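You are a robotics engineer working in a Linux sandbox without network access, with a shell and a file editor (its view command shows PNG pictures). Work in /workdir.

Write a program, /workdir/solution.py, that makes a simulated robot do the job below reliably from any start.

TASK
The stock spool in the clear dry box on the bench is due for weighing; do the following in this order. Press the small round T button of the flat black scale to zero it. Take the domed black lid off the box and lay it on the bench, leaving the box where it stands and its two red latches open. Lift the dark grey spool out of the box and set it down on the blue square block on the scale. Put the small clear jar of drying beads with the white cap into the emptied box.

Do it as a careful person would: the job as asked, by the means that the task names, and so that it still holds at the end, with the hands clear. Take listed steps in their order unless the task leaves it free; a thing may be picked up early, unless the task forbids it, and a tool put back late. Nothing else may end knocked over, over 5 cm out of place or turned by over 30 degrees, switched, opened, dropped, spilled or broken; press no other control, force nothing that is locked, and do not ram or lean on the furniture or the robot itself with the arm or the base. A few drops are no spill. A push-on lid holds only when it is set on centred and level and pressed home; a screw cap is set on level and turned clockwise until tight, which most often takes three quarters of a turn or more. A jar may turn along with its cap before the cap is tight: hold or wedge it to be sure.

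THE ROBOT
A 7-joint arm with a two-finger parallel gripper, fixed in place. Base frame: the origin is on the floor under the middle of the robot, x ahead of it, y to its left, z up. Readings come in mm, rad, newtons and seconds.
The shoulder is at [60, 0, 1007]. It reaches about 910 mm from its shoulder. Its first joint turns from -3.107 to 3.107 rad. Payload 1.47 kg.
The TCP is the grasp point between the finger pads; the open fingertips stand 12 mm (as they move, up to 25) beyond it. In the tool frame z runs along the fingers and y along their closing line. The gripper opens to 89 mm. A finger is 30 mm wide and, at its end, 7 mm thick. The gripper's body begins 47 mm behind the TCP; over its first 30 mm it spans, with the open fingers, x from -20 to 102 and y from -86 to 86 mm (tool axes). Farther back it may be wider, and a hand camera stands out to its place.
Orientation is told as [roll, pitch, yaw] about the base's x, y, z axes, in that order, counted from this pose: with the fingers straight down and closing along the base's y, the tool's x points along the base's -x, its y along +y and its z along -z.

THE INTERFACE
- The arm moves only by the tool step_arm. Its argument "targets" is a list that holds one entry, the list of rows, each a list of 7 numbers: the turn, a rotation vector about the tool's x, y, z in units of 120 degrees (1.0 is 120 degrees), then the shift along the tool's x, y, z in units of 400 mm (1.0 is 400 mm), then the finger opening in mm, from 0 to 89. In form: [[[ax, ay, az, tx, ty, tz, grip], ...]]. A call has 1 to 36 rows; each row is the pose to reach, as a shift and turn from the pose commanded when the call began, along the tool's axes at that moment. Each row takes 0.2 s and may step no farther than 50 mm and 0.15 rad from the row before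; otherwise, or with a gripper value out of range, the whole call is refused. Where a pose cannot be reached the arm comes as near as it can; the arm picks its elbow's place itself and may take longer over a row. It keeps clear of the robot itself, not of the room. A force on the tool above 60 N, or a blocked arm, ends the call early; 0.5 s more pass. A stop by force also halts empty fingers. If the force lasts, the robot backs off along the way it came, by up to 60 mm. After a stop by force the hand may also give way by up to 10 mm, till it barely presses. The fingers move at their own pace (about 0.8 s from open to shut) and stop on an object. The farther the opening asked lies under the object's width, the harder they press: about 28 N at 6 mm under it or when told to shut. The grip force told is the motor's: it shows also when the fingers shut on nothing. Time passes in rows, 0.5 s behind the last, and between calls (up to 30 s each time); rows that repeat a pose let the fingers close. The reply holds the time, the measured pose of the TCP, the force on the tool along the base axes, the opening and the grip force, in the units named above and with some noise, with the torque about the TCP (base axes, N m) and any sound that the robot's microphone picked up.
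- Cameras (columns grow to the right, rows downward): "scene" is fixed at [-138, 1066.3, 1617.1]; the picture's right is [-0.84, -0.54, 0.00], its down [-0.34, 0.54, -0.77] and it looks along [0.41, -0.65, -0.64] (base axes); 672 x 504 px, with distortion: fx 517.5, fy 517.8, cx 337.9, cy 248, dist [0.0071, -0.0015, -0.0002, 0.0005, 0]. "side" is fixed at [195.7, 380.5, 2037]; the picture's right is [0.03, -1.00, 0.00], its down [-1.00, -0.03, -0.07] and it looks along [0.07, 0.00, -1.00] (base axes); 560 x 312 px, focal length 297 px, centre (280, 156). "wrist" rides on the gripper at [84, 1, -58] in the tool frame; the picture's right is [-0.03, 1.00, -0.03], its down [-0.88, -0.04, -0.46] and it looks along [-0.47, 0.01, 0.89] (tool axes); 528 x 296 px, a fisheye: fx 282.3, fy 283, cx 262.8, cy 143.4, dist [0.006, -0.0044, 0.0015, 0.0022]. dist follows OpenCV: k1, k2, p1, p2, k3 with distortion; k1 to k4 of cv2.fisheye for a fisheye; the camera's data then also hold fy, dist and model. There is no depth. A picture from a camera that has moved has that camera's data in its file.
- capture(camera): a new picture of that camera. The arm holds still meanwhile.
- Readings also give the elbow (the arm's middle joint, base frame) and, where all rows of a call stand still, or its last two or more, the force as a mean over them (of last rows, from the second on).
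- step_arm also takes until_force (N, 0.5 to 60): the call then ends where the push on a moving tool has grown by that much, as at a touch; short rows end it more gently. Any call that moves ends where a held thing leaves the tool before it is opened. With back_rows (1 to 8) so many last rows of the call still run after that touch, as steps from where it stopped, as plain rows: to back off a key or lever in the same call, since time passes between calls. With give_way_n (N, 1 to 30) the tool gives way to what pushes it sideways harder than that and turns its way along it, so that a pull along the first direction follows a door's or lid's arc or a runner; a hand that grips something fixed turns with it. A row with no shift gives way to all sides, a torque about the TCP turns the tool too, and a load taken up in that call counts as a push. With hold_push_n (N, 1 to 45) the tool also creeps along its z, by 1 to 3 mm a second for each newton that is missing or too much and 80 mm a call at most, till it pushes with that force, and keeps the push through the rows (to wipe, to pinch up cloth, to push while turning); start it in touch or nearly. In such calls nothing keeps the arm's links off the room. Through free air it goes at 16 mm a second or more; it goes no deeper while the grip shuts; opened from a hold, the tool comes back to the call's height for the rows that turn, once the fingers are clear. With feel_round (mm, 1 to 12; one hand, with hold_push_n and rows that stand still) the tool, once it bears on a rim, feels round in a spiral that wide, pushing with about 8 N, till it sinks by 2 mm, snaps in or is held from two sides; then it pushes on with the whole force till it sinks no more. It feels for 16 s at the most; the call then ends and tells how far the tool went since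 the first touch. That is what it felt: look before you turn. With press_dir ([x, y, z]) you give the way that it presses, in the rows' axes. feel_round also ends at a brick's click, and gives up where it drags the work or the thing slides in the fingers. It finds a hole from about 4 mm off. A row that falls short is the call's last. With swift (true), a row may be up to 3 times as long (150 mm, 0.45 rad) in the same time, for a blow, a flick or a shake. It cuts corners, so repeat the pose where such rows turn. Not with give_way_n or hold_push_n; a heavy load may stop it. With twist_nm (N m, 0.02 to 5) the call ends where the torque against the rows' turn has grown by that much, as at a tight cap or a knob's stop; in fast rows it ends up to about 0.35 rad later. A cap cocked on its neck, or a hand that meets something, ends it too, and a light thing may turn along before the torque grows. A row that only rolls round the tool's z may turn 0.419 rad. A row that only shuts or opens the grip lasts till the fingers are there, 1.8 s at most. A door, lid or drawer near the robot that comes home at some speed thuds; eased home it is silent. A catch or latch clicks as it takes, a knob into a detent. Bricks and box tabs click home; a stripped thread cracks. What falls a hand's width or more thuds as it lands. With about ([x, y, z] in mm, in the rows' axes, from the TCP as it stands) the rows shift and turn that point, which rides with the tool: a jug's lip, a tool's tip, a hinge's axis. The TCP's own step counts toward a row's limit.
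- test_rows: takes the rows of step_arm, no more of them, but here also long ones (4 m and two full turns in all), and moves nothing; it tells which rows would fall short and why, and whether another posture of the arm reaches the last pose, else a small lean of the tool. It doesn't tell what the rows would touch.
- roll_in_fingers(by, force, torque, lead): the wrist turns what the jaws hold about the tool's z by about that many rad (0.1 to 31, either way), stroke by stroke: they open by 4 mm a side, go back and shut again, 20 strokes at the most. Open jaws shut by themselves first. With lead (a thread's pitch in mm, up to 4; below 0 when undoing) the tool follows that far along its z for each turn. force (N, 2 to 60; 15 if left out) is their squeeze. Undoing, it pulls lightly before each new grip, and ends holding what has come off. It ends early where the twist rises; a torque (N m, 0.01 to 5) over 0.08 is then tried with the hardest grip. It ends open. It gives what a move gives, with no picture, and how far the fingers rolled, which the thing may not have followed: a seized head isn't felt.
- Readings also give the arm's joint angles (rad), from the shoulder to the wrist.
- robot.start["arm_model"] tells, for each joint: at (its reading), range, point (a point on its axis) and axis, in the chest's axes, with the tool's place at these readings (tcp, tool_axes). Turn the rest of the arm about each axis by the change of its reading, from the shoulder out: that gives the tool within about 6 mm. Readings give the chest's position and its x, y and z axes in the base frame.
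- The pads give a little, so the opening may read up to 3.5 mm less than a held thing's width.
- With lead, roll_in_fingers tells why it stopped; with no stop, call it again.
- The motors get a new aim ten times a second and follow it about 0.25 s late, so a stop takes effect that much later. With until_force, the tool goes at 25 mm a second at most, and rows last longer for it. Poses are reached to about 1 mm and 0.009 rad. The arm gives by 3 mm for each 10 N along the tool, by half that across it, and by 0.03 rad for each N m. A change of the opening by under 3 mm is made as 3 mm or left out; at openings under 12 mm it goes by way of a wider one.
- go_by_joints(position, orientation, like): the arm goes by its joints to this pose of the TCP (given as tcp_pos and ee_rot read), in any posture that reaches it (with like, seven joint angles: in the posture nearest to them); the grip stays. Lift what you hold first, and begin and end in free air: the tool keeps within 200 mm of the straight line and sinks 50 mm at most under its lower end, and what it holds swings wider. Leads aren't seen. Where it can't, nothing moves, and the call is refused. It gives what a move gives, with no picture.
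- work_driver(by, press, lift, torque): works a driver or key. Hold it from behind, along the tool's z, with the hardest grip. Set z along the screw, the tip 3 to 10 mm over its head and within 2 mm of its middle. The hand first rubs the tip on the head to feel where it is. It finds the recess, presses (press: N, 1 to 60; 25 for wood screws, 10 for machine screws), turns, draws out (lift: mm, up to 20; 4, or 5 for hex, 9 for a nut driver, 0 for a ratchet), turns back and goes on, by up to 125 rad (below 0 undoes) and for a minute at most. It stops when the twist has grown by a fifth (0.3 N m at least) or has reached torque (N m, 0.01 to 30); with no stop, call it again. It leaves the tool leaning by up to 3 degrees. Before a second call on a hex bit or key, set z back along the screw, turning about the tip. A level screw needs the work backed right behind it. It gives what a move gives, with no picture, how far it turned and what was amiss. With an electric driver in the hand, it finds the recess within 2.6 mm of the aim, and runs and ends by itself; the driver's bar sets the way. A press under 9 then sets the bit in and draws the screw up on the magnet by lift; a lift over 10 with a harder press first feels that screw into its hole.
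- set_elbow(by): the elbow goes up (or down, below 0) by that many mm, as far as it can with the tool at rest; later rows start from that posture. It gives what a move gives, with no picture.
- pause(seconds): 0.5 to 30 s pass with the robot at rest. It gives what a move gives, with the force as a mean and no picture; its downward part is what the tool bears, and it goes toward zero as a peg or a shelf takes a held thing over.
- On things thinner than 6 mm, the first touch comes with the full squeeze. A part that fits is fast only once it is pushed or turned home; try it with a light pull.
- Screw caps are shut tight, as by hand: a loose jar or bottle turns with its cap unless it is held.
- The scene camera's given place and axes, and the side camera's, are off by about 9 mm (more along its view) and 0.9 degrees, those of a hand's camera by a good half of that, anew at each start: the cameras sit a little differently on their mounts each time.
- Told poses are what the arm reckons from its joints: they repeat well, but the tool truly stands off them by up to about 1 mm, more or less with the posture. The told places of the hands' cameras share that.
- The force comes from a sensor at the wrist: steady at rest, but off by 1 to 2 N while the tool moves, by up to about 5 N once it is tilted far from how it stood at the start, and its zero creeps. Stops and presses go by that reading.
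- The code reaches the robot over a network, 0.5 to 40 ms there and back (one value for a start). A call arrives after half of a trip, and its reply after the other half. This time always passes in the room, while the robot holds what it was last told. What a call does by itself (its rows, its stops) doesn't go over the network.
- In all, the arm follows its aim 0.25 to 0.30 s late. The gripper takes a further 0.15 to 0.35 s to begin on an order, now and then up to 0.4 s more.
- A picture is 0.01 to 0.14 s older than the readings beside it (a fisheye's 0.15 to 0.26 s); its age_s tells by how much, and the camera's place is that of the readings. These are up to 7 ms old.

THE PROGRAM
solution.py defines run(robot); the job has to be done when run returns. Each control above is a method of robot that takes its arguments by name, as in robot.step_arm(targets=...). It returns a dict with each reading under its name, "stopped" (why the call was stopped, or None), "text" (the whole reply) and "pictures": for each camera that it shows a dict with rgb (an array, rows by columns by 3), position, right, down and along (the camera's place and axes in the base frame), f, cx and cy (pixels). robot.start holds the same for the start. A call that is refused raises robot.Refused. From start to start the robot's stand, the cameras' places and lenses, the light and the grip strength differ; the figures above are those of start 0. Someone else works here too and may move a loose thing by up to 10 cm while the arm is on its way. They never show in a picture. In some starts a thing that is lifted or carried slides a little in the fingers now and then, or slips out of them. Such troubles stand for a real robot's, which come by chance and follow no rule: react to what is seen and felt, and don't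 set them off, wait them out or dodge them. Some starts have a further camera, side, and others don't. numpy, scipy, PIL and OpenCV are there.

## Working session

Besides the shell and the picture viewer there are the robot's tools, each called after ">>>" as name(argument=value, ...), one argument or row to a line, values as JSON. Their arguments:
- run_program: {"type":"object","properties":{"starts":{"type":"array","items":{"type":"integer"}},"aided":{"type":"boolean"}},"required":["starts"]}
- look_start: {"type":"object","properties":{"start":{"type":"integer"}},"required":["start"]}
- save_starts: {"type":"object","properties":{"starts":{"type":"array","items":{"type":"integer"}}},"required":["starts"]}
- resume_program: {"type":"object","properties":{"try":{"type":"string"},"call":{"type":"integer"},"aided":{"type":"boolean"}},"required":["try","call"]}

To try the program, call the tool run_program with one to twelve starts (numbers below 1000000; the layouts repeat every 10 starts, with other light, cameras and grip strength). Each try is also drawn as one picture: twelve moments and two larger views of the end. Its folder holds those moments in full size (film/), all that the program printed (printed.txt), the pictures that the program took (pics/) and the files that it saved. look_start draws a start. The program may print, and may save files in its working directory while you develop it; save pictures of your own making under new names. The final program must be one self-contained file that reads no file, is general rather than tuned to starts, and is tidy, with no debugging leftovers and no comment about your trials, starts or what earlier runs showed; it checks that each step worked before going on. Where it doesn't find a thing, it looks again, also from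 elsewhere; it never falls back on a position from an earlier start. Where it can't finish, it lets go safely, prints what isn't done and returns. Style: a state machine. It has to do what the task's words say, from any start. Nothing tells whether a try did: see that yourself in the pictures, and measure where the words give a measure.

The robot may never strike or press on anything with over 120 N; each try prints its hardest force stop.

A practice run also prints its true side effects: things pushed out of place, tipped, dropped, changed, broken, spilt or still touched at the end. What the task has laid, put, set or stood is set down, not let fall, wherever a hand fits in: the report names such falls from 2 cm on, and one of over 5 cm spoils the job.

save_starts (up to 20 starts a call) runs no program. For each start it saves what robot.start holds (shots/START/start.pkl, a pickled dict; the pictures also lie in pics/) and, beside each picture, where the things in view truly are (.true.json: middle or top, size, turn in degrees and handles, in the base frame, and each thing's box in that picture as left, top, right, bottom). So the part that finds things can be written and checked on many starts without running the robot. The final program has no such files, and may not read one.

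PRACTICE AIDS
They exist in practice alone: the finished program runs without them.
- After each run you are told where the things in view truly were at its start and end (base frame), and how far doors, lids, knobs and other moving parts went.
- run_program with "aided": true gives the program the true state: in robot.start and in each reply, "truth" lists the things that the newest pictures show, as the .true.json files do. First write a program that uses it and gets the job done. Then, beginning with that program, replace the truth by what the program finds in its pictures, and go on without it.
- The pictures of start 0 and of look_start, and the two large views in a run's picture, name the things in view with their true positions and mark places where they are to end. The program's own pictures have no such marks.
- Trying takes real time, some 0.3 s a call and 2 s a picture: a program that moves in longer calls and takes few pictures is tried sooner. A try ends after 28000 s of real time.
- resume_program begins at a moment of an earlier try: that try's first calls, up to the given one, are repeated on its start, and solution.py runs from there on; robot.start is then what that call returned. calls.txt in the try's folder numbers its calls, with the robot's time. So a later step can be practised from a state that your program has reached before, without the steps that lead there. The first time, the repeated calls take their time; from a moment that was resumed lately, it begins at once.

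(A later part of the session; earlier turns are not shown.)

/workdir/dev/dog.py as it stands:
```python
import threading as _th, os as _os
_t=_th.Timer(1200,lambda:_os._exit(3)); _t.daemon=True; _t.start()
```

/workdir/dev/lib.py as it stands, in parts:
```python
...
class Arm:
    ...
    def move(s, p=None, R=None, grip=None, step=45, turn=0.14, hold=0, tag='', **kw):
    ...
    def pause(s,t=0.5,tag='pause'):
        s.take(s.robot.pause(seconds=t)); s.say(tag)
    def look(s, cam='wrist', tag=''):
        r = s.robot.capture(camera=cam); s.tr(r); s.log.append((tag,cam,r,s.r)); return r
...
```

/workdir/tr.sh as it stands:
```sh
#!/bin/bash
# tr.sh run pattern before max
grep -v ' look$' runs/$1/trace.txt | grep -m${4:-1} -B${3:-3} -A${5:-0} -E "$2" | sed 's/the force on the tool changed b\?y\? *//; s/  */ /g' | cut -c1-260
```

View /workdir/v/m.png

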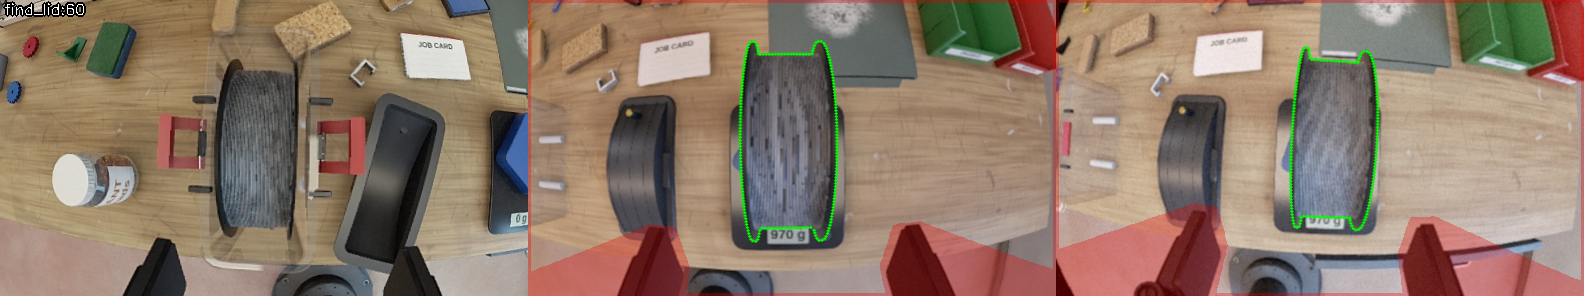

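```bash
cd /workdir; ./tr.sh 015_start4 'spool in hand' 1 6; ./tr.sh 015_start1 'spool in hand' 1 6; ./tr.sh 015_start10 'lid in hand' 1 4;  ./tr.sh 015_start1 'lid in hand' 1 4
cat > dev/e10.py <<'E'
def run(robot):
    A=Arm(robot); A.grip=50; A.look(); A.say=lambda *a:0
    p=A.p.copy(); R=A.R.copy(); o=[]
    def n(tag):
        o.append(f"{tag}{A.r['t']:.0f}:{A.p[2]-A.T['filament spool']['centre'][2]:.0f}/{A.r['grip_force']:.0f}")
    n(''); A.move(p+Z*30,R,step=3); n('up')
    for k in range(4): A.pause(4); n('w')
    for k in range(4): A.move(p+Z*(60-30*(k%2)),R,step=2); n('s')
    for k in range(6): A.move(p+Z*(130-90*(k%2)),R,step=6); n('m')
    for k in range(8): A.move(p+Z*(130-90*(k%2)),R,step=25); n('f')
    print(*o)
E
cat dev/dog.py dev/lib.py dev/e10.py > solution.py
```

```text
 78 109.2 [ 300 617 1043] st 517 F [-0.6, 0.7, -0.6] g 66.0 
 79 111.2 [ 300 616 1062] st 524 F [-0.9, 0.3, -10.8] g 66.0 [spool in hand [-50. 0. 80.] tilt 90]
STATE set_spool
 80 115.7 [ 299 616 1249] st 625 F [-0.8, 0.5, -10.8] g 66.0 [spool in hand [-54. 0. 86.] tilt 90]
 81 119.4 [ 474 450 1247] st 575 F [-0.8, 0.6, -10.2] g 66.0 [spool in hand [-57. -0. 90.] tilt 90]
 83 122.5 [ 627 284 1162] st 543 F [-0.9, 0.8, -10.4] g 66.0 [spool in hand [-60. 0. 92.] tilt 90]
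 84 124.1 [ 628 283 1113] st 517 F [-0.7, 0.1, -9.7] g 66.0 [spool in hand [-60. -0. 92.] tilt 90]
 85 126.7 [ 628 282 1099] st 509 F [-0.2, 0.4, -5.2] g 66.0 u10 row 10: [spool in hand [-60. -1. 93.] tilt 90]
 77 112.4 [ 303 536 1049] st 453 F [-1.4, 1.6, 1.1] g 65.9 
 78 114.3 [ 303 535 1067] st 464 F [-0.4, -0.2, -9.7] g 65.9 [spool in hand [-50. -0. 78.] tilt 90]
STATE set_spool
 79 118.8 [ 303 534 1254] st 576 F [-0.3, 0.1, -9.8] g 65.9 [spool in hand [-56. -0. 85.] tilt 90]
 80 122.6 [ 466 355 1252] st 529 F [-0.6, -0.1, -9.7] g 65.9 [spool in hand [-54. -0. 85.] tilt 90]
 82 126.1 [ 601 144 1169] st 495 F [-0.9, 0.1, -7.6] g 65.9 [spool in hand [-56. -1. 87.] tilt 90]
 83 127.7 [ 600 143 1119] st 463 F [-0.5, -0.1, -9.3] g 65.9 [spool in hand [-59. -0. 90.] tilt 90]
 84 130.3 [ 600 144 1103] st 452 F [-0.7, 0.6, -5.6] g 65.9 u10 row 11: [spool in hand [-58. -0. 90.] tilt 90]
 68 94.8 [ 304 630 1093] st 537 F [-1.6, -1.6, 0.5] g 12.8 
 69 97.2 [ 304 630 1105] st 541 F [0.4, -0.2, -1.2] g 12.8 pop [lid in hand [-39. -78. 10.] tilt 1]
STATE lay_lid
 70 99.1 [ 305 630 1163] st 565 F [0.6, -0.5, -1.3] g 12.8 [lid in hand [-39. -79. 14.] tilt 3]
 71 102.1 [ 474 468 1163] st 588 F [0.4, -0.5, -1.2] g 12.8 [lid in hand [-38. -80. 17.] tilt 5]
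 72 104.7 [474 469 978] st 525 F [0.4, -0.2, -0.8] g 12.8 [lid in hand [-38. -80. 16.] tilt 5]
 56 76.5 [ 376 578 1087] st 512 F [-0.5, 0.1, 0.0] g 12.7 pop 
 57 78.9 [ 376 577 1099] st 516 F [-0.3, -0.1, -1.7] g 12.7 [lid in hand [-39. -80. 9.] tilt 0]
STATE lay_lid
 58 80.7 [ 378 575 1156] st 537 F [-0.2, -0.1, -1.9] g 12.7 [lid in hand [-38. -80. 9.] tilt 2]
 59 83.8 [ 512 385 1157] st 550 F [-0.4, -0.1, -1.7] g 12.7 [lid in hand [-38. -79. 12.] tilt 5]
 60 86.5 [514 385 971] st 485 F [-0.5, -0.3, -1.2] g 12.7 [lid in hand [-37. -80. 13.] tilt 5]
```

```bash
cd /workdir && ls && cat mk.sh && cat src/1_head.py src/2_vision.py
```

```text
__pycache__
c0.pkl
dev
mk.sh
mont.py
pics
pl.sh
runs
shots
solution.py
src
start0
t1.py
t2.py
tl.py
tr.sh
truth.py
v
#!/bin/bash
cd /workdir
if [ "$1" = final ]; then cat src/*.py > solution.py; else cat dev/dog.py src/*.py dev/wrap.py $1 > solution.py; fi
python3 -m py_compile solution.py && wc -l solution.py
"""Zero the scale, open the dry box, put its spool on the scale and the jar of beads in the box.

Everything is found with the hand camera.  Lengths are in mm, angles in rad, forces in N.
"""
import itertools
import math
from collections import Counter, namedtuple
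from enum import Enum, auto

import cv2
import numpy as np
from scipy.optimize import least_squares
from scipy.spatial.transform import Rotation

# ------------------------------------------------------------------ geometry

UP = np.array([0.0, 0.0, 1.0])
DEG = math.pi / 180
norm = np.linalg.norm


def unit(v):
    return v / (norm(v, axis=-1, keepdims=True) + 1e-12)


def flat(v):
    return v * np.array([1.0, 1.0, 0.0])


def at_height(p, z):
    return np.array([p[0], p[1], z])


def heading(v):
    return math.atan2(v[1], v[0])


def toward(angle):
    return np.array([math.cos(angle), math.sin(angle), 0.0])


def wrap(angle):
    return (angle + math.pi) % (2 * math.pi) - math.pi


def turn(vector):
    return Rotation.from_rotvec(vector).as_matrix()


def turn_of(matrix):
    return Rotation.from_matrix(matrix).as_rotvec()


def swing(a, b):
    """The shortest rotation that takes direction a to direction b."""
    axis = np.cross(a, b)
    return turn(unit(axis) * math.atan2(norm(axis), a @ b))


def hand(azimuth, lean=0.0):
    """Tool axes with the camera's side toward azimuth and the fingers leaning out that way."""
    return turn(UP * azimuth) @ turn([0, -lean, 0]) @ np.diag([1.0, -1.0, -1.0])


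class Pose(namedtuple("Pose", "p R")):
    """Origin and axes of a thing or of the tool."""

    @classmethod
    def level(cls, p, yaw=0.0):
        return cls(np.array(p, float), turn(UP * yaw))

    def place(self, points):
        return np.asarray(points, float) @ self.R.T + self.p

    def local(self, points):
        return (points - self.p) @ self.R

    def times(self, other):
        return Pose(self.place(other.p), self.R @ other.R)

    def inverse(self):
        return Pose(-self.p @ self.R, self.R.T)

    def shifted(self, by):
        return Pose(self.p + by, self.R)

    def spun(self, angle):
        return Pose(self.p, self.R @ turn(UP * angle))

    @property
    def yaw(self):
        return heading(self.R[:, 0])

    @property
    def tilt(self):
        return math.acos(np.clip(self.R[2, 2], -1, 1))


def fingertip(gap):
    """How far the fingertips stand beyond the TCP at this opening."""
    return math.sqrt(55 ** 2 - (min(gap, 89) / 2 - 9) ** 2) - 30


# ------------------------------------------------------------------ the hand camera

SHADES = {
    "blue": (-1.0, 0.0, 1.0),
    "red": (1.0, -1.4, 0.0),
    "white": (-0.3, 0.0, 1.0),
    "dark": (-0.7, -0.6, 0.6),
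    "display": (-0.6, 1.2, 0.0),
    "brass": (0.6, 0.6, -0.9),
    "grey": (0.3, 0.5, 0.2),
}


class View:
    """A picture of the hand camera, with the pose it was taken from."""

    def __init__(self, picture, tool, gap, mount_error):
        u, _, v = np.linalg.svd(np.array([picture[k] for k in ("right", "down", "along")], float).T)
        self.stated = Pose(np.array(picture["position"], float), u @ v)
        self.focal = np.array([picture["f"], picture.get("fy", picture["f"])], float)
        self.centre = np.array([picture["cx"], picture["cy"]], float)
        self.lens = np.r_[np.array(picture["dist"][:4], float)[::-1], 1.0]
        self.rgb = np.ascontiguousarray(picture["rgb"], np.uint8)
        self.tool, self.gap = tool, gap
        self._shades = {}
        self.correct(mount_error)

    def correct(self, mount_error):
        self.pose = self.stated.times(Pose(mount_error[:3], turn(mount_error[3:])))
        self._clear = None

    def project(self, points):
        q = self.pose.local(points)
        r = np.hypot(q[..., 0], q[..., 1]) + 1e-9
        angle = np.arctan2(r, q[..., 2])
        bent = angle * np.polyval(self.lens, np.minimum(angle, 1.3) ** 2)
        return q[..., :2] * (bent / r)[..., None] * self.focal + self.centre

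    def rays(self, pixels):
        m = (np.asarray(pixels, float) - self.centre) / self.focal
        angle = bent = norm(m, axis=-1, keepdims=True)
        for _ in range(6):
            angle = bent / np.polyval(self.lens, angle ** 2)
        return np.concatenate([unit(m) * np.sin(angle), np.cos(angle)], -1) @ self.pose.R.T

    def on_level(self, pixels, z):
        d = self.rays(pixels)
        return self.pose.p + d * (z - self.pose.p[2]) / np.minimum(d[..., 2:], -0.02)

    def shade(self, name):
        """A picture in which things of that colour are bright, whatever the exposure."""
        if name not in self._shades:
            gain = 140 / max(float(np.percentile(self.rgb[::4, ::4, 1], 70)), 40)
            mixed = self.rgb.astype(np.float32) @ np.float32(SHADES[name]) * np.float32(gain)
            self._shades[name] = cv2.GaussianBlur(mixed, (0, 0), 0.8)
        return self._shades[name]

    def clear(self):
        """Mask of the pixels that are neither at the border nor hidden by a finger."""
        if self._clear is None:
            mask = np.zeros(self.rgb.shape[:2], np.uint8)
            mask[3:-3, 3:-3] = 1
            tip, inner = fingertip(self.gap), self.gap / 2
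            sections = ((tip + 3, 13, 10), (tip - 20, 15, 17), (tip - 45, 20, 30), (-50, 24, 70))
            for side in (-1, 1):
                finger = [(x, side * y, z) for z, half, thick in sections
                          for x in (-half, half) for y in (inner - 2, inner + thick)]
                self.paint(mask, self.tool.place(finger), 0)
            self._clear = mask
        return self._clear

    def sees(self, points):
        return sample(self.clear(), self.project(points)) > 0

    def outline(self, points, spacing=3.0):
        """Even samples round the silhouette of a convex solid, as weights on its corners."""
        d = points - self.pose.p
        q = d @ swing(UP, unit(unit(d).mean(0)))
        q = q[:, :2] / np.maximum(q[:, 2:], 1.0)
        ring = cv2.convexHull(np.float32(q * 1000), returnPoints=False).ravel()
        after = np.roll(ring, -1)
        ends = np.r_[0, np.cumsum(norm(unit(d[after]) - unit(d[ring]), axis=1) + 1e-9)]
        count = int(np.clip(ends[-1] * self.focal[0] / spacing, 16, 160))
        index = np.interp((np.arange(count) + 0.5) / count * ends[-1], ends, np.arange(len(ends)))
        edge = index.astype(int)
        weights = np.zeros((count, len(points)))
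        weights[np.arange(count), ring[edge]] = 1 - (index - edge)
        weights[np.arange(count), after[edge]] += index - edge
        return weights

    def paint(self, mask, points, value):
        border = self.project(self.outline(points) @ points)
        cv2.fillPoly(mask, [np.int32(np.round(border))], value)


def sample(image, pixels):
    grid = np.float32(pixels).reshape(len(pixels), -1, 2)
    values = cv2.remap(image, grid, None, cv2.INTER_LINEAR, borderMode=cv2.BORDER_REPLICATE)
    return values.reshape(pixels.shape[:-1] + image.shape[2:])


def crossing(a, pixels_a, b, pixels_b):
    """Where the rays of two views meet, and by how much they miss each other."""
    ra, rb, base = a.rays(pixels_a), b.rays(pixels_b), b.pose.p - a.pose.p
    c = (ra * rb).sum(-1)
    on_a = a.pose.p + ra * ((ra @ base - c * (rb @ base)) / (1 - c * c + 1e-9))[..., None]
    on_b = b.pose.p + rb * ((c * (ra @ base) - rb @ base) / (1 - c * c + 1e-9))[..., None]
    return (on_a + on_b) / 2, norm(on_a - on_b, axis=-1)


def epipolar_error(a, pixels_a, b, pixels_b):
    ra, rb, base = a.rays(pixels_a), b.rays(pixels_b), unit(b.pose.p - a.pose.p)
    na, nb = np.cross(base, ra), np.cross(base, rb)
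    return (na * rb).sum(1) / np.sqrt((na ** 2 + nb ** 2).sum(1)) * a.focal[0]


def match_views(views):
    """The details that each two of these views have in common."""
    sift = cv2.SIFT_create(2000, contrastThreshold=0.015, enable_precise_upscale=True)
    details = []
    for view in views:
        grey = cv2.createCLAHE(2.0, (4, 4)).apply(cv2.cvtColor(view.rgb, cv2.COLOR_RGB2GRAY))
        keys, codes = sift.detectAndCompute(grey, view.clear())
        if len(keys) > 10:
            details.append((view, np.array([k.pt for k in keys]), codes))
    matches = []
    for (a, at_a, codes_a), (b, at_b, codes_b) in itertools.combinations(details, 2):
        pairs = cv2.BFMatcher().knnMatch(codes_a, codes_b, k=2)
        pairs = [best for best, second in pairs if best.distance < 0.75 * second.distance]
        if len(pairs) < 8 or norm(a.pose.p - b.pose.p) < 40:
            continue
        pa, pb = at_a[[m.queryIdx for m in pairs]], at_b[[m.trainIdx for m in pairs]]
        good = abs(epipolar_error(a, pa, b, pb)) < 8
        if good.sum() >= 8:
            matches.append((a, pa[good], b, pb[good]))
    return matches


def main_level(heights):
    """The height round which most of these heights gather."""
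    level = heights[np.argmax([np.sum(abs(heights - h) < 4) for h in heights])]
    for _ in range(20):
        level = np.average(heights, weights=np.exp(-0.5 * ((heights - level) / 1.5) ** 2))
    return level


def calibrate(views, matches):
    """The error of the camera's mount, and points on the bench; the views are corrected."""
    spread = np.array([4, 4, 8, 0.008, 0.008, 0.008])

    def residuals(x, on_bench):
        for view in views:
            view.correct(x[:6])
        level = [(b.project(a.on_level(pa, x[6])) - pb).ravel() / 1.5 for a, pa, b, pb in on_bench]
        return np.concatenate([epipolar_error(*m) for m in matches] + level + [0.3 * x[:6] / spread])

    def solve(x, loss, on_bench=()):
        x = least_squares(residuals, x, loss=loss, f_scale=0.4, max_nfev=40, args=(on_bench,),
                          x_scale=np.r_[spread, 5][:len(x)]).x
        residuals(x, ())
        return x

    x = solve(solve(np.zeros(6), "soft_l1"), "cauchy")
    heights = [np.where(abs(epipolar_error(*m)) < 0.8, crossing(*m)[0][:, 2], 0) for m in matches]
    level = main_level(np.concatenate([h[h > 400] for h in heights]))
    near = [abs(h - level) < 4 for h in heights]
    on_bench = [(a, pa[n], b, pb[n]) for (a, pa, b, pb), n in zip(matches, near)]
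    x = solve(np.r_[x, level], "cauchy", on_bench)
    return x[:6], np.concatenate([a.on_level(pa, x[6]) for a, pa, _, _ in on_bench])


# ------------------------------------------------------------------ fitting shapes to pictures

Part = namedtuple("Part", "points shade layer", defaults=(0,))
Fit = namedtuple("Fit", "pose score")
Patch = namedtuple("Patch", "p yaw length width")

STANDING = np.array([50, 50, 1e-3, 1e-6, 1e-6, 0.5])
LEVEL = np.array([50, 50, 5, 1e-6, 1e-6, 0.5])
LOOSE = np.array([50, 50, 20, 0.2, 0.2, 0.5])


def visible_outlines(view, shape, pose, covers):
    """For each part: its silhouette in sight (corner weights, pixels, normals), and its full length."""
    clear = view.clear().copy()
    for cover in covers:
        view.paint(clear, cover, 0)
    corners = [pose.place(part.points) for part in shape]
    weights = [view.outline(c) for c in corners]
    rings = [view.project(w @ c) for w, c in zip(weights, corners)]
    for part, w, ring in zip(shape, weights, rings):
        along = unit(np.roll(ring, -1, 0) - np.roll(ring, 1, 0))
        normal = along[:, ::-1] * [1, -1]
        normal *= np.sign(np.sum(normal * (ring - ring.mean(0))))
        mask = np.ones_like(clear)
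        for other, other_ring in zip(shape, rings):
            if other is not part and other.layer >= part.layer:
                cv2.fillPoly(mask, [np.int32(np.round(other_ring))], 0)
        outer = sample(mask, ring + 2 * normal) > 0
        seen = outer & (sample(clear, ring + 2 * normal) > 0)
        yield part, w[seen], ring[seen], normal[seen], outer.sum()


def edge_offsets(image, pixels, normals, search):
    """How far along each normal the picture falls most steeply, and whether that is a clear edge."""
    steps = np.arange(-search - 1.5, search + 1.6, 0.5)
    profile = sample(image, pixels[:, None] + normals[:, None] * steps[:, None])
    fall, steps = profile[:, :-4] - profile[:, 4:], steps[2:-2]
    best = 1 + np.argmax((fall * (1 - 0.4 * (steps / search) ** 2))[:, 1:-1], axis=1)
    a, b, c = (fall[np.arange(len(best)), best + k] for k in (-1, 0, 1))
    fine = np.clip((c - a) / np.maximum(2 * (2 * b - a - c), 1e-3), -0.5, 0.5)
    return steps[best] + 0.5 * fine, b > max(5.0, 0.2 * np.percentile(b, 75))


def fit(shape, pose, views, freedom=STANDING, search=10.0, covers=(), in_sight=0.6):
    """Moves a shape till its silhouette lies on edges; the score is the share of it that does."""
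    start, x, score = pose, np.zeros(6), 0.0
    for span in np.r_[search, np.geomspace(search, 3.0, 5), 3.0]:
        slopes, offsets, scores = [], [], []
        for view in views:
            hits, whole = [], 0
            for part, weights, pixels, normals, length in visible_outlines(view, shape, pose, covers):
                whole += length
                if not len(pixels):
                    continue
                offset, sharp = edge_offsets(view.shade(part.shade), pixels, normals, span)
                points = pose.place(weights @ part.points)
                pull = np.stack([((view.project(points + 0.1 * e) - pixels) * normals).sum(1) / 0.1
                                 for e in np.eye(3)], 1)
                slopes.append(np.c_[pull, np.cross(points - pose.p, pull)][sharp])
                offsets.append(offset[sharp])
                hits.extend(sharp & (abs(offset) < 1.5))
            if len(hits) >= 15:
                scores.append(sum(hits) / max(len(hits), in_sight * whole))
        if not scores:
            return Fit(pose, 0.0)
        slope, offset, score = np.concatenate(slopes) * freedom, np.concatenate(offsets), np.mean(scores)
        step = np.zeros(6)
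        for width in (span, span / 2, span / 4, span / 6):
            trust = 1 / (1 + ((offset - slope @ step) / width) ** 2)
            step = np.linalg.solve(slope.T * trust @ slope + 4 * np.eye(6),
                                   slope.T * trust @ offset - 4 * x / freedom)
        x += step * freedom
        pose = Pose(start.p + x[:3], turn(step[3:] * freedom[3:]) @ pose.R)
    return Fit(pose, float(score))


def patches(view, shade, levels, z, length, width):
    """Patches of a colour which, lying at height z, have a length and width in these ranges."""
    found = []
    for level in levels:
        mask = np.uint8(view.shade(shade) > level) & view.clear()
        for contour in cv2.findContours(mask, cv2.RETR_LIST, cv2.CHAIN_APPROX_NONE)[0]:
            if cv2.contourArea(contour, True) > -12:
                continue
            points = view.on_level(contour[:, 0], z)
            centre, (a, b), angle = cv2.minAreaRect(np.float32(points[:, :2]))
            patch = Patch(at_height(centre, z), (angle + 90 * (b > a)) * DEG, max(a, b), min(a, b))
            if (length[0] < patch.length < length[1] and width[0] < patch.width < width[1]
                    and all(norm(patch.p - other.p) > 0.1 * patch.width for other in found)):
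                found.append(patch)
    return found


def best_of(fits, least):
    best = max(fits, key=lambda f: f.score, default=None)
    return best.pose if best and best.score >= least else None
```

```bash
cd /workdir && cat src/3_things.py src/4_arm.py
```

```text
# ------------------------------------------------------------------ the things

def slab(half_x, half_y, corner, bottom, top):
    """The corners of an upright block with rounded edges."""
    a = np.linspace(0, math.pi / 2, 9)
    quarter = np.c_[half_x - corner * (1 - np.cos(a)), half_y - corner * (1 - np.sin(a))]
    return np.array([(sx * x, sy * y, z) for z in (bottom, top)
                     for sx in (-1, 1) for sy in (-1, 1) for x, y in quarter])


def drum(radius, bottom, top):
    return slab(radius, radius, radius, bottom, top)


def open_latch(side):
    """A latch: two arms, a bridge and a hook, folded out by 60 degrees."""
    hinge = Pose.level([0, 0, 0], side).times(Pose(np.array([0, 57, 168]), turn([-60 * DEG, 0, 0])))
    blocks = (((13, 24), (1.8, 5), (0, 38)), ((-24, -13), (1.8, 5), (0, 38)),
              ((-13, 13), (1.8, 5), (25, 38)), ((-24, 24), (-9.5, 1.5), (30.5, 40)))
    return [Part(hinge.place(list(itertools.product(*block))), "red") for block in blocks]


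# Scale, block and box have their origins on the bench and x along their length.
SCALE_TOP, BLOCK_TOP, BOX_RIM, BOX_FLOOR = 18, 48, 174, 10
DISPLAY = np.array([-86.0, 0.0, SCALE_TOP])
BUTTON = np.array([-86.0, -55.0, 21.0])
SCALE = [Part(slab(109, 84.4, 20, 12, SCALE_TOP), "dark"),
         Part(slab(12.3, 30.2, 0.1, 0, 0.5) + DISPLAY, "display", 1)]
BLOCK = [Part(slab(55, 55, 13, SCALE_TOP, BLOCK_TOP - 1), "blue")]
BOX = open_latch(0) + open_latch(math.pi)

# The lid's origin is under the middle of its rim; x points to the filament port on its dome.
PORT = np.array([84.5, 0.0, 61.5])
LID = [Part(slab(120.5, 56.5, 22, 0, 5), "dark"),
       Part(np.array([(135 * math.sin(a), y, 135 * math.cos(a) - 80)
                      for a in np.linspace(-0.92, 0.92, 25) for y in (-45.5, 45.5)]), "dark")]

# The spool's origin is its middle, and y its axle.
SPOOL_RADIUS, SPOOL_WIDTH = 100, 66
SPOOL = [Part(drum(*size)[:, [0, 2, 1]], "dark") for size in ((100, -33, -30), (100, 30, 33), (87, -30, 30))]

# The jar's origin is the middle of its cap's top.
JAR_HEIGHT, JAR_RADIUS, CAP_WIDTH = 132, 40, 68
CAP = [Part(np.r_[drum(34, -16, -2), drum(33, -1, 0)], "white")]


def bulk(shape, pose):
    return [pose.place(part.points * 1.03) for part in shape]


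def facing_away(pose):
    """Of the two ways round that look alike, the one with x pointing away from the robot."""
    return pose if pose.R[:, 0] @ flat(pose.p) > 0 else pose.spun(math.pi)


def find_block(view, bench, covers=()):
    blue = patches(view, "blue", (20, 45), bench + BLOCK_TOP - 6, (95, 175), (55, 150))
    return best_of((fit(BLOCK, Pose.level(at_height(patch.p, bench), patch.yaw + spin), [view], covers=covers)
                    for patch in blue for spin in (0, -0.5, 0.5)), 0.75)


def find_scale(view, bench):
    block = find_block(view, bench)
    if block is None:
        return None
    fits = []
    for patch in patches(view, "display", range(35, 130, 10), bench + SCALE_TOP, (52, 70), (18, 32)):
        if norm(flat(patch.p - block.p)) < 220:
            across = toward(patch.yaw + math.pi / 2)
            back = across * np.sign(across @ (block.p - patch.p))
            guess = Pose.level(patch.p, heading(back)).times(Pose.level(-DISPLAY))
            fits.append(fit(SCALE, guess, [view], covers=bulk(BLOCK, block)))
    return best_of(fits, 0.65)


def find_box(view, bench):
    """The clear box is told by its two latches; what its lid could hide of them is left out."""
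    red = patches(view, "red", (15, 35, 55), bench + BOX_RIM + 10, (36, 75), (6, 65))
    fits = []
    for a, b in itertools.combinations(red, 2):
        if 135 < norm(a.p - b.p) < 195:
            guess = Pose.level(at_height((a.p + b.p) / 2, bench), heading(a.p - b.p) + math.pi / 2)
            for _ in range(2):
                found = fit(BOX, facing_away(guess), [view], covers=bulk(LID, guess.shifted(UP * BOX_RIM)))
                guess = found.pose
            fits.append(found)
    return best_of(fits, 0.6)


def all_black(view, shape, pose):
    """Whether a shape at this pose covers hardly anything that has a colour."""
    mask = np.zeros_like(view.clear())
    for part in shape:
        view.paint(mask, pose.place(part.points), 1)
    blue = view.shade("blue")[(mask & view.clear()) > 0]
    return len(blue) > 0 and np.mean((blue > 45) | (blue < -35)) < 0.15


def find_lid(view, bench, guesses=()):
    guesses = list(guesses)
    for z in (bench, bench + BOX_RIM):
        dark = patches(view, "dark", (-95, -70), z + 20, (200, 300), (95, 165))
        guesses += [Pose.level(at_height(patch.p, z), patch.yaw) for patch in dark]
    fits = [fit(LID, fit(LID, guess, [view], LEVEL, 20).pose, [view], LOOSE, in_sight=0.9) for guess in guesses]
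    return best_of((f for f in fits if f.pose.p[2] > bench - 15 and all_black(view, LID, f.pose)), 0.7)


def find_spool(view, z, guesses=()):
    """The spool standing on its rims, with its axle near height z."""
    dark = patches(view, "dark", (-95, -70), z + 45, (150, 260), (55, 135))
    guesses = list(guesses) + [Pose.level(at_height(patch.p, z), patch.yaw) for patch in dark]
    fits = [fit(SPOOL, facing_away(guess), [view], LEVEL, 16, in_sight=0.85) for guess in guesses]
    return best_of((f for f in fits if all_black(view, SPOOL, f.pose)), 0.7)


def cap_guesses(view, z):
    white = patches(view, "white", range(70, 180, 12), z - 4, (58, 95), (55, 84))
    return [Pose.level(at_height(patch.p, z), heading(patch.p)) for patch in white]


def find_jar(view, bench):
    return best_of((fit(CAP, guess, [view], search=6) for guess in cap_guesses(view, bench + JAR_HEIGHT)), 0.75)


def find_port(view, near):
    """The pixel of the port's brass nut: a small bright patch with the black dome all round it."""
    shade, best, contrast = view.shade("brass"), None, 12
    for patch in patches(view, "brass", range(25, 170, 12), near[2], (7, 19), (6, 15)):
        if norm(patch.p - near) < 45:
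            inner, outer = (sample(shade, view.project(patch.p + drum(r, 0, 0))) for r in (2, 13))
            if inner.mean() - 1.5 * np.percentile(outer, 85) > contrast:
                best, contrast = patch.p, inner.mean() - 1.5 * np.percentile(outer, 85)
    if best is None:
        return None
    return view.project(fit([Part(drum(5, -3, 0), "brass")], Pose.level(best), [view], search=4).pose.p)


def reads_zero(view, scale):
    """Whether the number before the unit on the display is a single ring-shaped digit."""
    down, right = np.mgrid[-10.5:10.6:0.25, -28:28.1:0.25]
    grey = sample(view.shade("grey"), view.project(scale.place(DISPLAY - np.stack([down, right, 0 * down], -1))))
    depth = cv2.morphologyEx(grey, cv2.MORPH_BLACKHAT, np.ones((61, 61)))
    ink = depth > np.maximum(0.55 * cv2.dilate(depth, np.ones((25, 31))), 0.2 * depth.max())
    columns = np.flatnonzero(ink.sum(0) > 3)
    if len(columns) < 20:
        return False
    number = ink[:, columns[0]:columns[np.argmax(np.diff(columns))] + 1]
    number = number[number.any(1)]
    height, width = number.shape
    middle = number[height // 3:2 * height // 3 + 1]
    return bool(0.45 * height < width < height and not middle[:, width // 2].any()
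                and middle[:, :width // 2].any(1).all() and middle[:, width // 2:].any(1).all())


def bare_bench(views, marks, grid):
    """Which cells of a grid on the bench show bare wood; marks are points known to be on it."""
    votes, seen = np.zeros(grid.shape[:2]), np.zeros(grid.shape[:2])
    for view in views:
        known = marks[view.sees(marks)]
        if len(known) < 20:
            continue
        tone = np.log(cv2.GaussianBlur(view.rgb.astype(np.float32), (0, 0), 1.2) + 8)
        off = sample(tone, view.project(grid)) - np.median(sample(tone, view.project(known)), 0)
        light = off.mean(-1)
        edge = cv2.morphologyEx(light, cv2.MORPH_GRADIENT, np.ones((3, 3)))
        visible = view.sees(grid)
        seen += visible
        votes += visible & (np.ptp(off, axis=-1) < 0.25) & (abs(light) < 0.45) & (edge < 0.2)
    return votes >= np.maximum(1, 0.3 * seen)


# ------------------------------------------------------------------ the arm

SHOULDER = np.array([60.0, 0.0, 1007.0])
EASY_REACH = 630
HAND_POINTS = np.array([(x, y, z) for z, xs, half in (
    (-20, (-15, 15), 68), (-47, (-20, 20), 82), (-77, (-25, 25), 75), (-50, (60, 105), 25),
    (-110, (-42, 0, 42), 42), (-160, (-45, 0, 45), 45), (-210, (-50, 0, 50), 50), (-260, (-50, 0, 50), 50))
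    for x in xs for y in np.linspace(-half, half, 7)], float)


class Trouble(Exception):
    """A step did not go as it should."""


class Slipped(Trouble):
    """The held thing is no longer in the fingers."""


def bearing(p):
    return heading(p - SHOULDER)


def twist(tool):
    """How far the hand is turned from facing away from the shoulder."""
    return wrap(heading(tool.R[:, 1]) + math.pi / 2 - bearing(tool.p))


def stretch(tool):
    """How far the wrist is from the shoulder with the tool in this pose."""
    d = tool.local(SHOULDER) + [0, 0, 247]
    return math.hypot(d[2], norm(d[:2]) - 76)


def within_reach(tool):
    """The pose, drawn toward the robot as far as it has to be."""
    poses = [tool.shifted(-toward(bearing(tool.p)) * d) for d in range(0, 300, 4)]
    return next((pose for pose in poses if stretch(pose) <= EASY_REACH), poses[-1])


def tips_at(point, axes, gap):
    """The tool pose that has the fingertips at this point."""
    return Pose(point - axes[:, 2] * fingertip(gap), axes)


class Arm:
    """Moves in the base frame, and keeps track of what the fingers hold."""

    def __init__(self, robot):
        self.robot = robot
        self.load = self.load_width = None
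        self.read(robot.start)
        self.grip = min(89.0, round(self.gap))

    def read(self, reply):
        axes = Rotation.from_euler("xyz", reply["ee_rot"]).as_matrix() @ np.diag([-1.0, 1.0, -1.0])
        self.tool = Pose(np.array(reply["tcp_pos"], float), axes)
        self.gap = reply["finger_gap"]
        if self.load and ("left the tool" in (reply["stopped"] or "") or self.gap < self.load_width - 6):
            self.load = None
            raise Slipped("it slipped out of the fingers")

    def wait(self, seconds):
        self.read(self.robot.pause(seconds=seconds))

    def go(self, goal, grip=None, step=40.0, hold=0, touch=None, exact=True):
        """A straight move.  With touch, it ends at that force and tells whether it did."""
        self.grip = self.grip if grip is None else grip
        options = {"until_force": float(touch)} if touch else {}
        for _ in range(12):
            shift, spin = self.tool.local(goal.p), turn_of(self.tool.R.T @ goal.R)
            count = max(1, math.ceil(norm(shift) / step), math.ceil(norm(spin) / min(0.14, step / 220)))
            shares = np.minimum(np.arange(1, count + hold + 1) / count, 1)[:36]
            rows = np.c_[np.outer(shares, np.r_[spin / (120 * DEG), shift / 400]), 0 * shares + self.grip]
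            reply = self.robot.step_arm(targets=[rows.tolist()], **options)
            self.read(reply)
            if reply["stopped"] and not touch:
                raise Trouble("the arm was stopped: " + reply["stopped"])
            if reply["stopped"]:
                return True
            short = any("out of reach" in key for key in reply)
            if short and exact and norm(goal.p - self.tool.p) > 6:
                raise Trouble("a pose was out of reach")
            if short or count + hold <= 36:
                break
        return False

    def settle(self, goal, exact=True):
        """Takes up what a long move left over, and lets the camera's picture catch up."""
        self.go(goal, step=10, hold=1, exact=exact)

    def swing_to(self, goal, grip=None, step=40.0):
        """A move that goes round the robot rather than past it, and never winds the wrist up."""
        begin, arc = self.tool, bearing(goal.p) - bearing(self.tool.p)
        yaw = arc + twist(goal) - twist(begin)
        lean = turn_of(begin.R.T @ turn(-UP * yaw) @ goal.R)
        legs = math.ceil(max(abs(arc) / (45 * DEG), abs(yaw) / (120 * DEG), 1))
        for share in np.arange(1, legs) / legs:
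            p = (1 - share) * (begin.p - SHOULDER) + share * turn(-UP * arc) @ (goal.p - SHOULDER)
            axes = turn(UP * share * yaw) @ begin.R @ turn(share * lean)
            self.go(Pose(SHOULDER + turn(UP * share * arc) @ p, axes), grip, step, exact=False)
        self.go(goal, grip, step, exact=False)

    def rise(self, z):
        """Straight up to this height, then nearer to the robot if the reach runs out."""
        for height in (min(z, self.tool.p[2] + 60), z):
            if height > self.tool.p[2] + 10:
                self.go(within_reach(Pose(at_height(self.tool.p, height), self.tool.R)), step=25)

    def take(self, thing, width):
        """Shuts the fingers on a thing at that pose, and checks that they hold its width."""
        opening = self.grip
        self.go(self.tool, grip=max(0, width - 16), hold=3)
        if abs(self.gap - width) > 5:
            self.go(self.tool, grip=opening, hold=2)
            raise Trouble("the fingers did not shut on it")
        self.load, self.load_width = self.tool.inverse().times(thing), self.gap

    def release(self):
        self.load = None
        self.go(self.tool, grip=min(89, self.load_width + 13), hold=3)
        self.go(self.tool.shifted(UP * 30), step=8)

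    def held(self):
        return self.tool.times(self.load)

    def holding_at(self, pose):
        """The tool pose that has the held thing at this pose."""
        return pose.times(self.load.inverse())

    def carry(self, pose, step=20.0, touch=None):
        return self.go(self.holding_at(pose), step=step, touch=touch)

    def lower(self, pose, force, slack):
        """Lowers the held thing till it rests; true if that is at most slack above this pose."""
        below = pose.shifted(-UP * (8 + 0.3 * force))
        for extra in (0, 1, 2):
            if not self.carry(below, step=2.5, touch=force + extra):
                return False
            if self.held().p[2] < pose.p[2] + slack:
                return True
        return False
```

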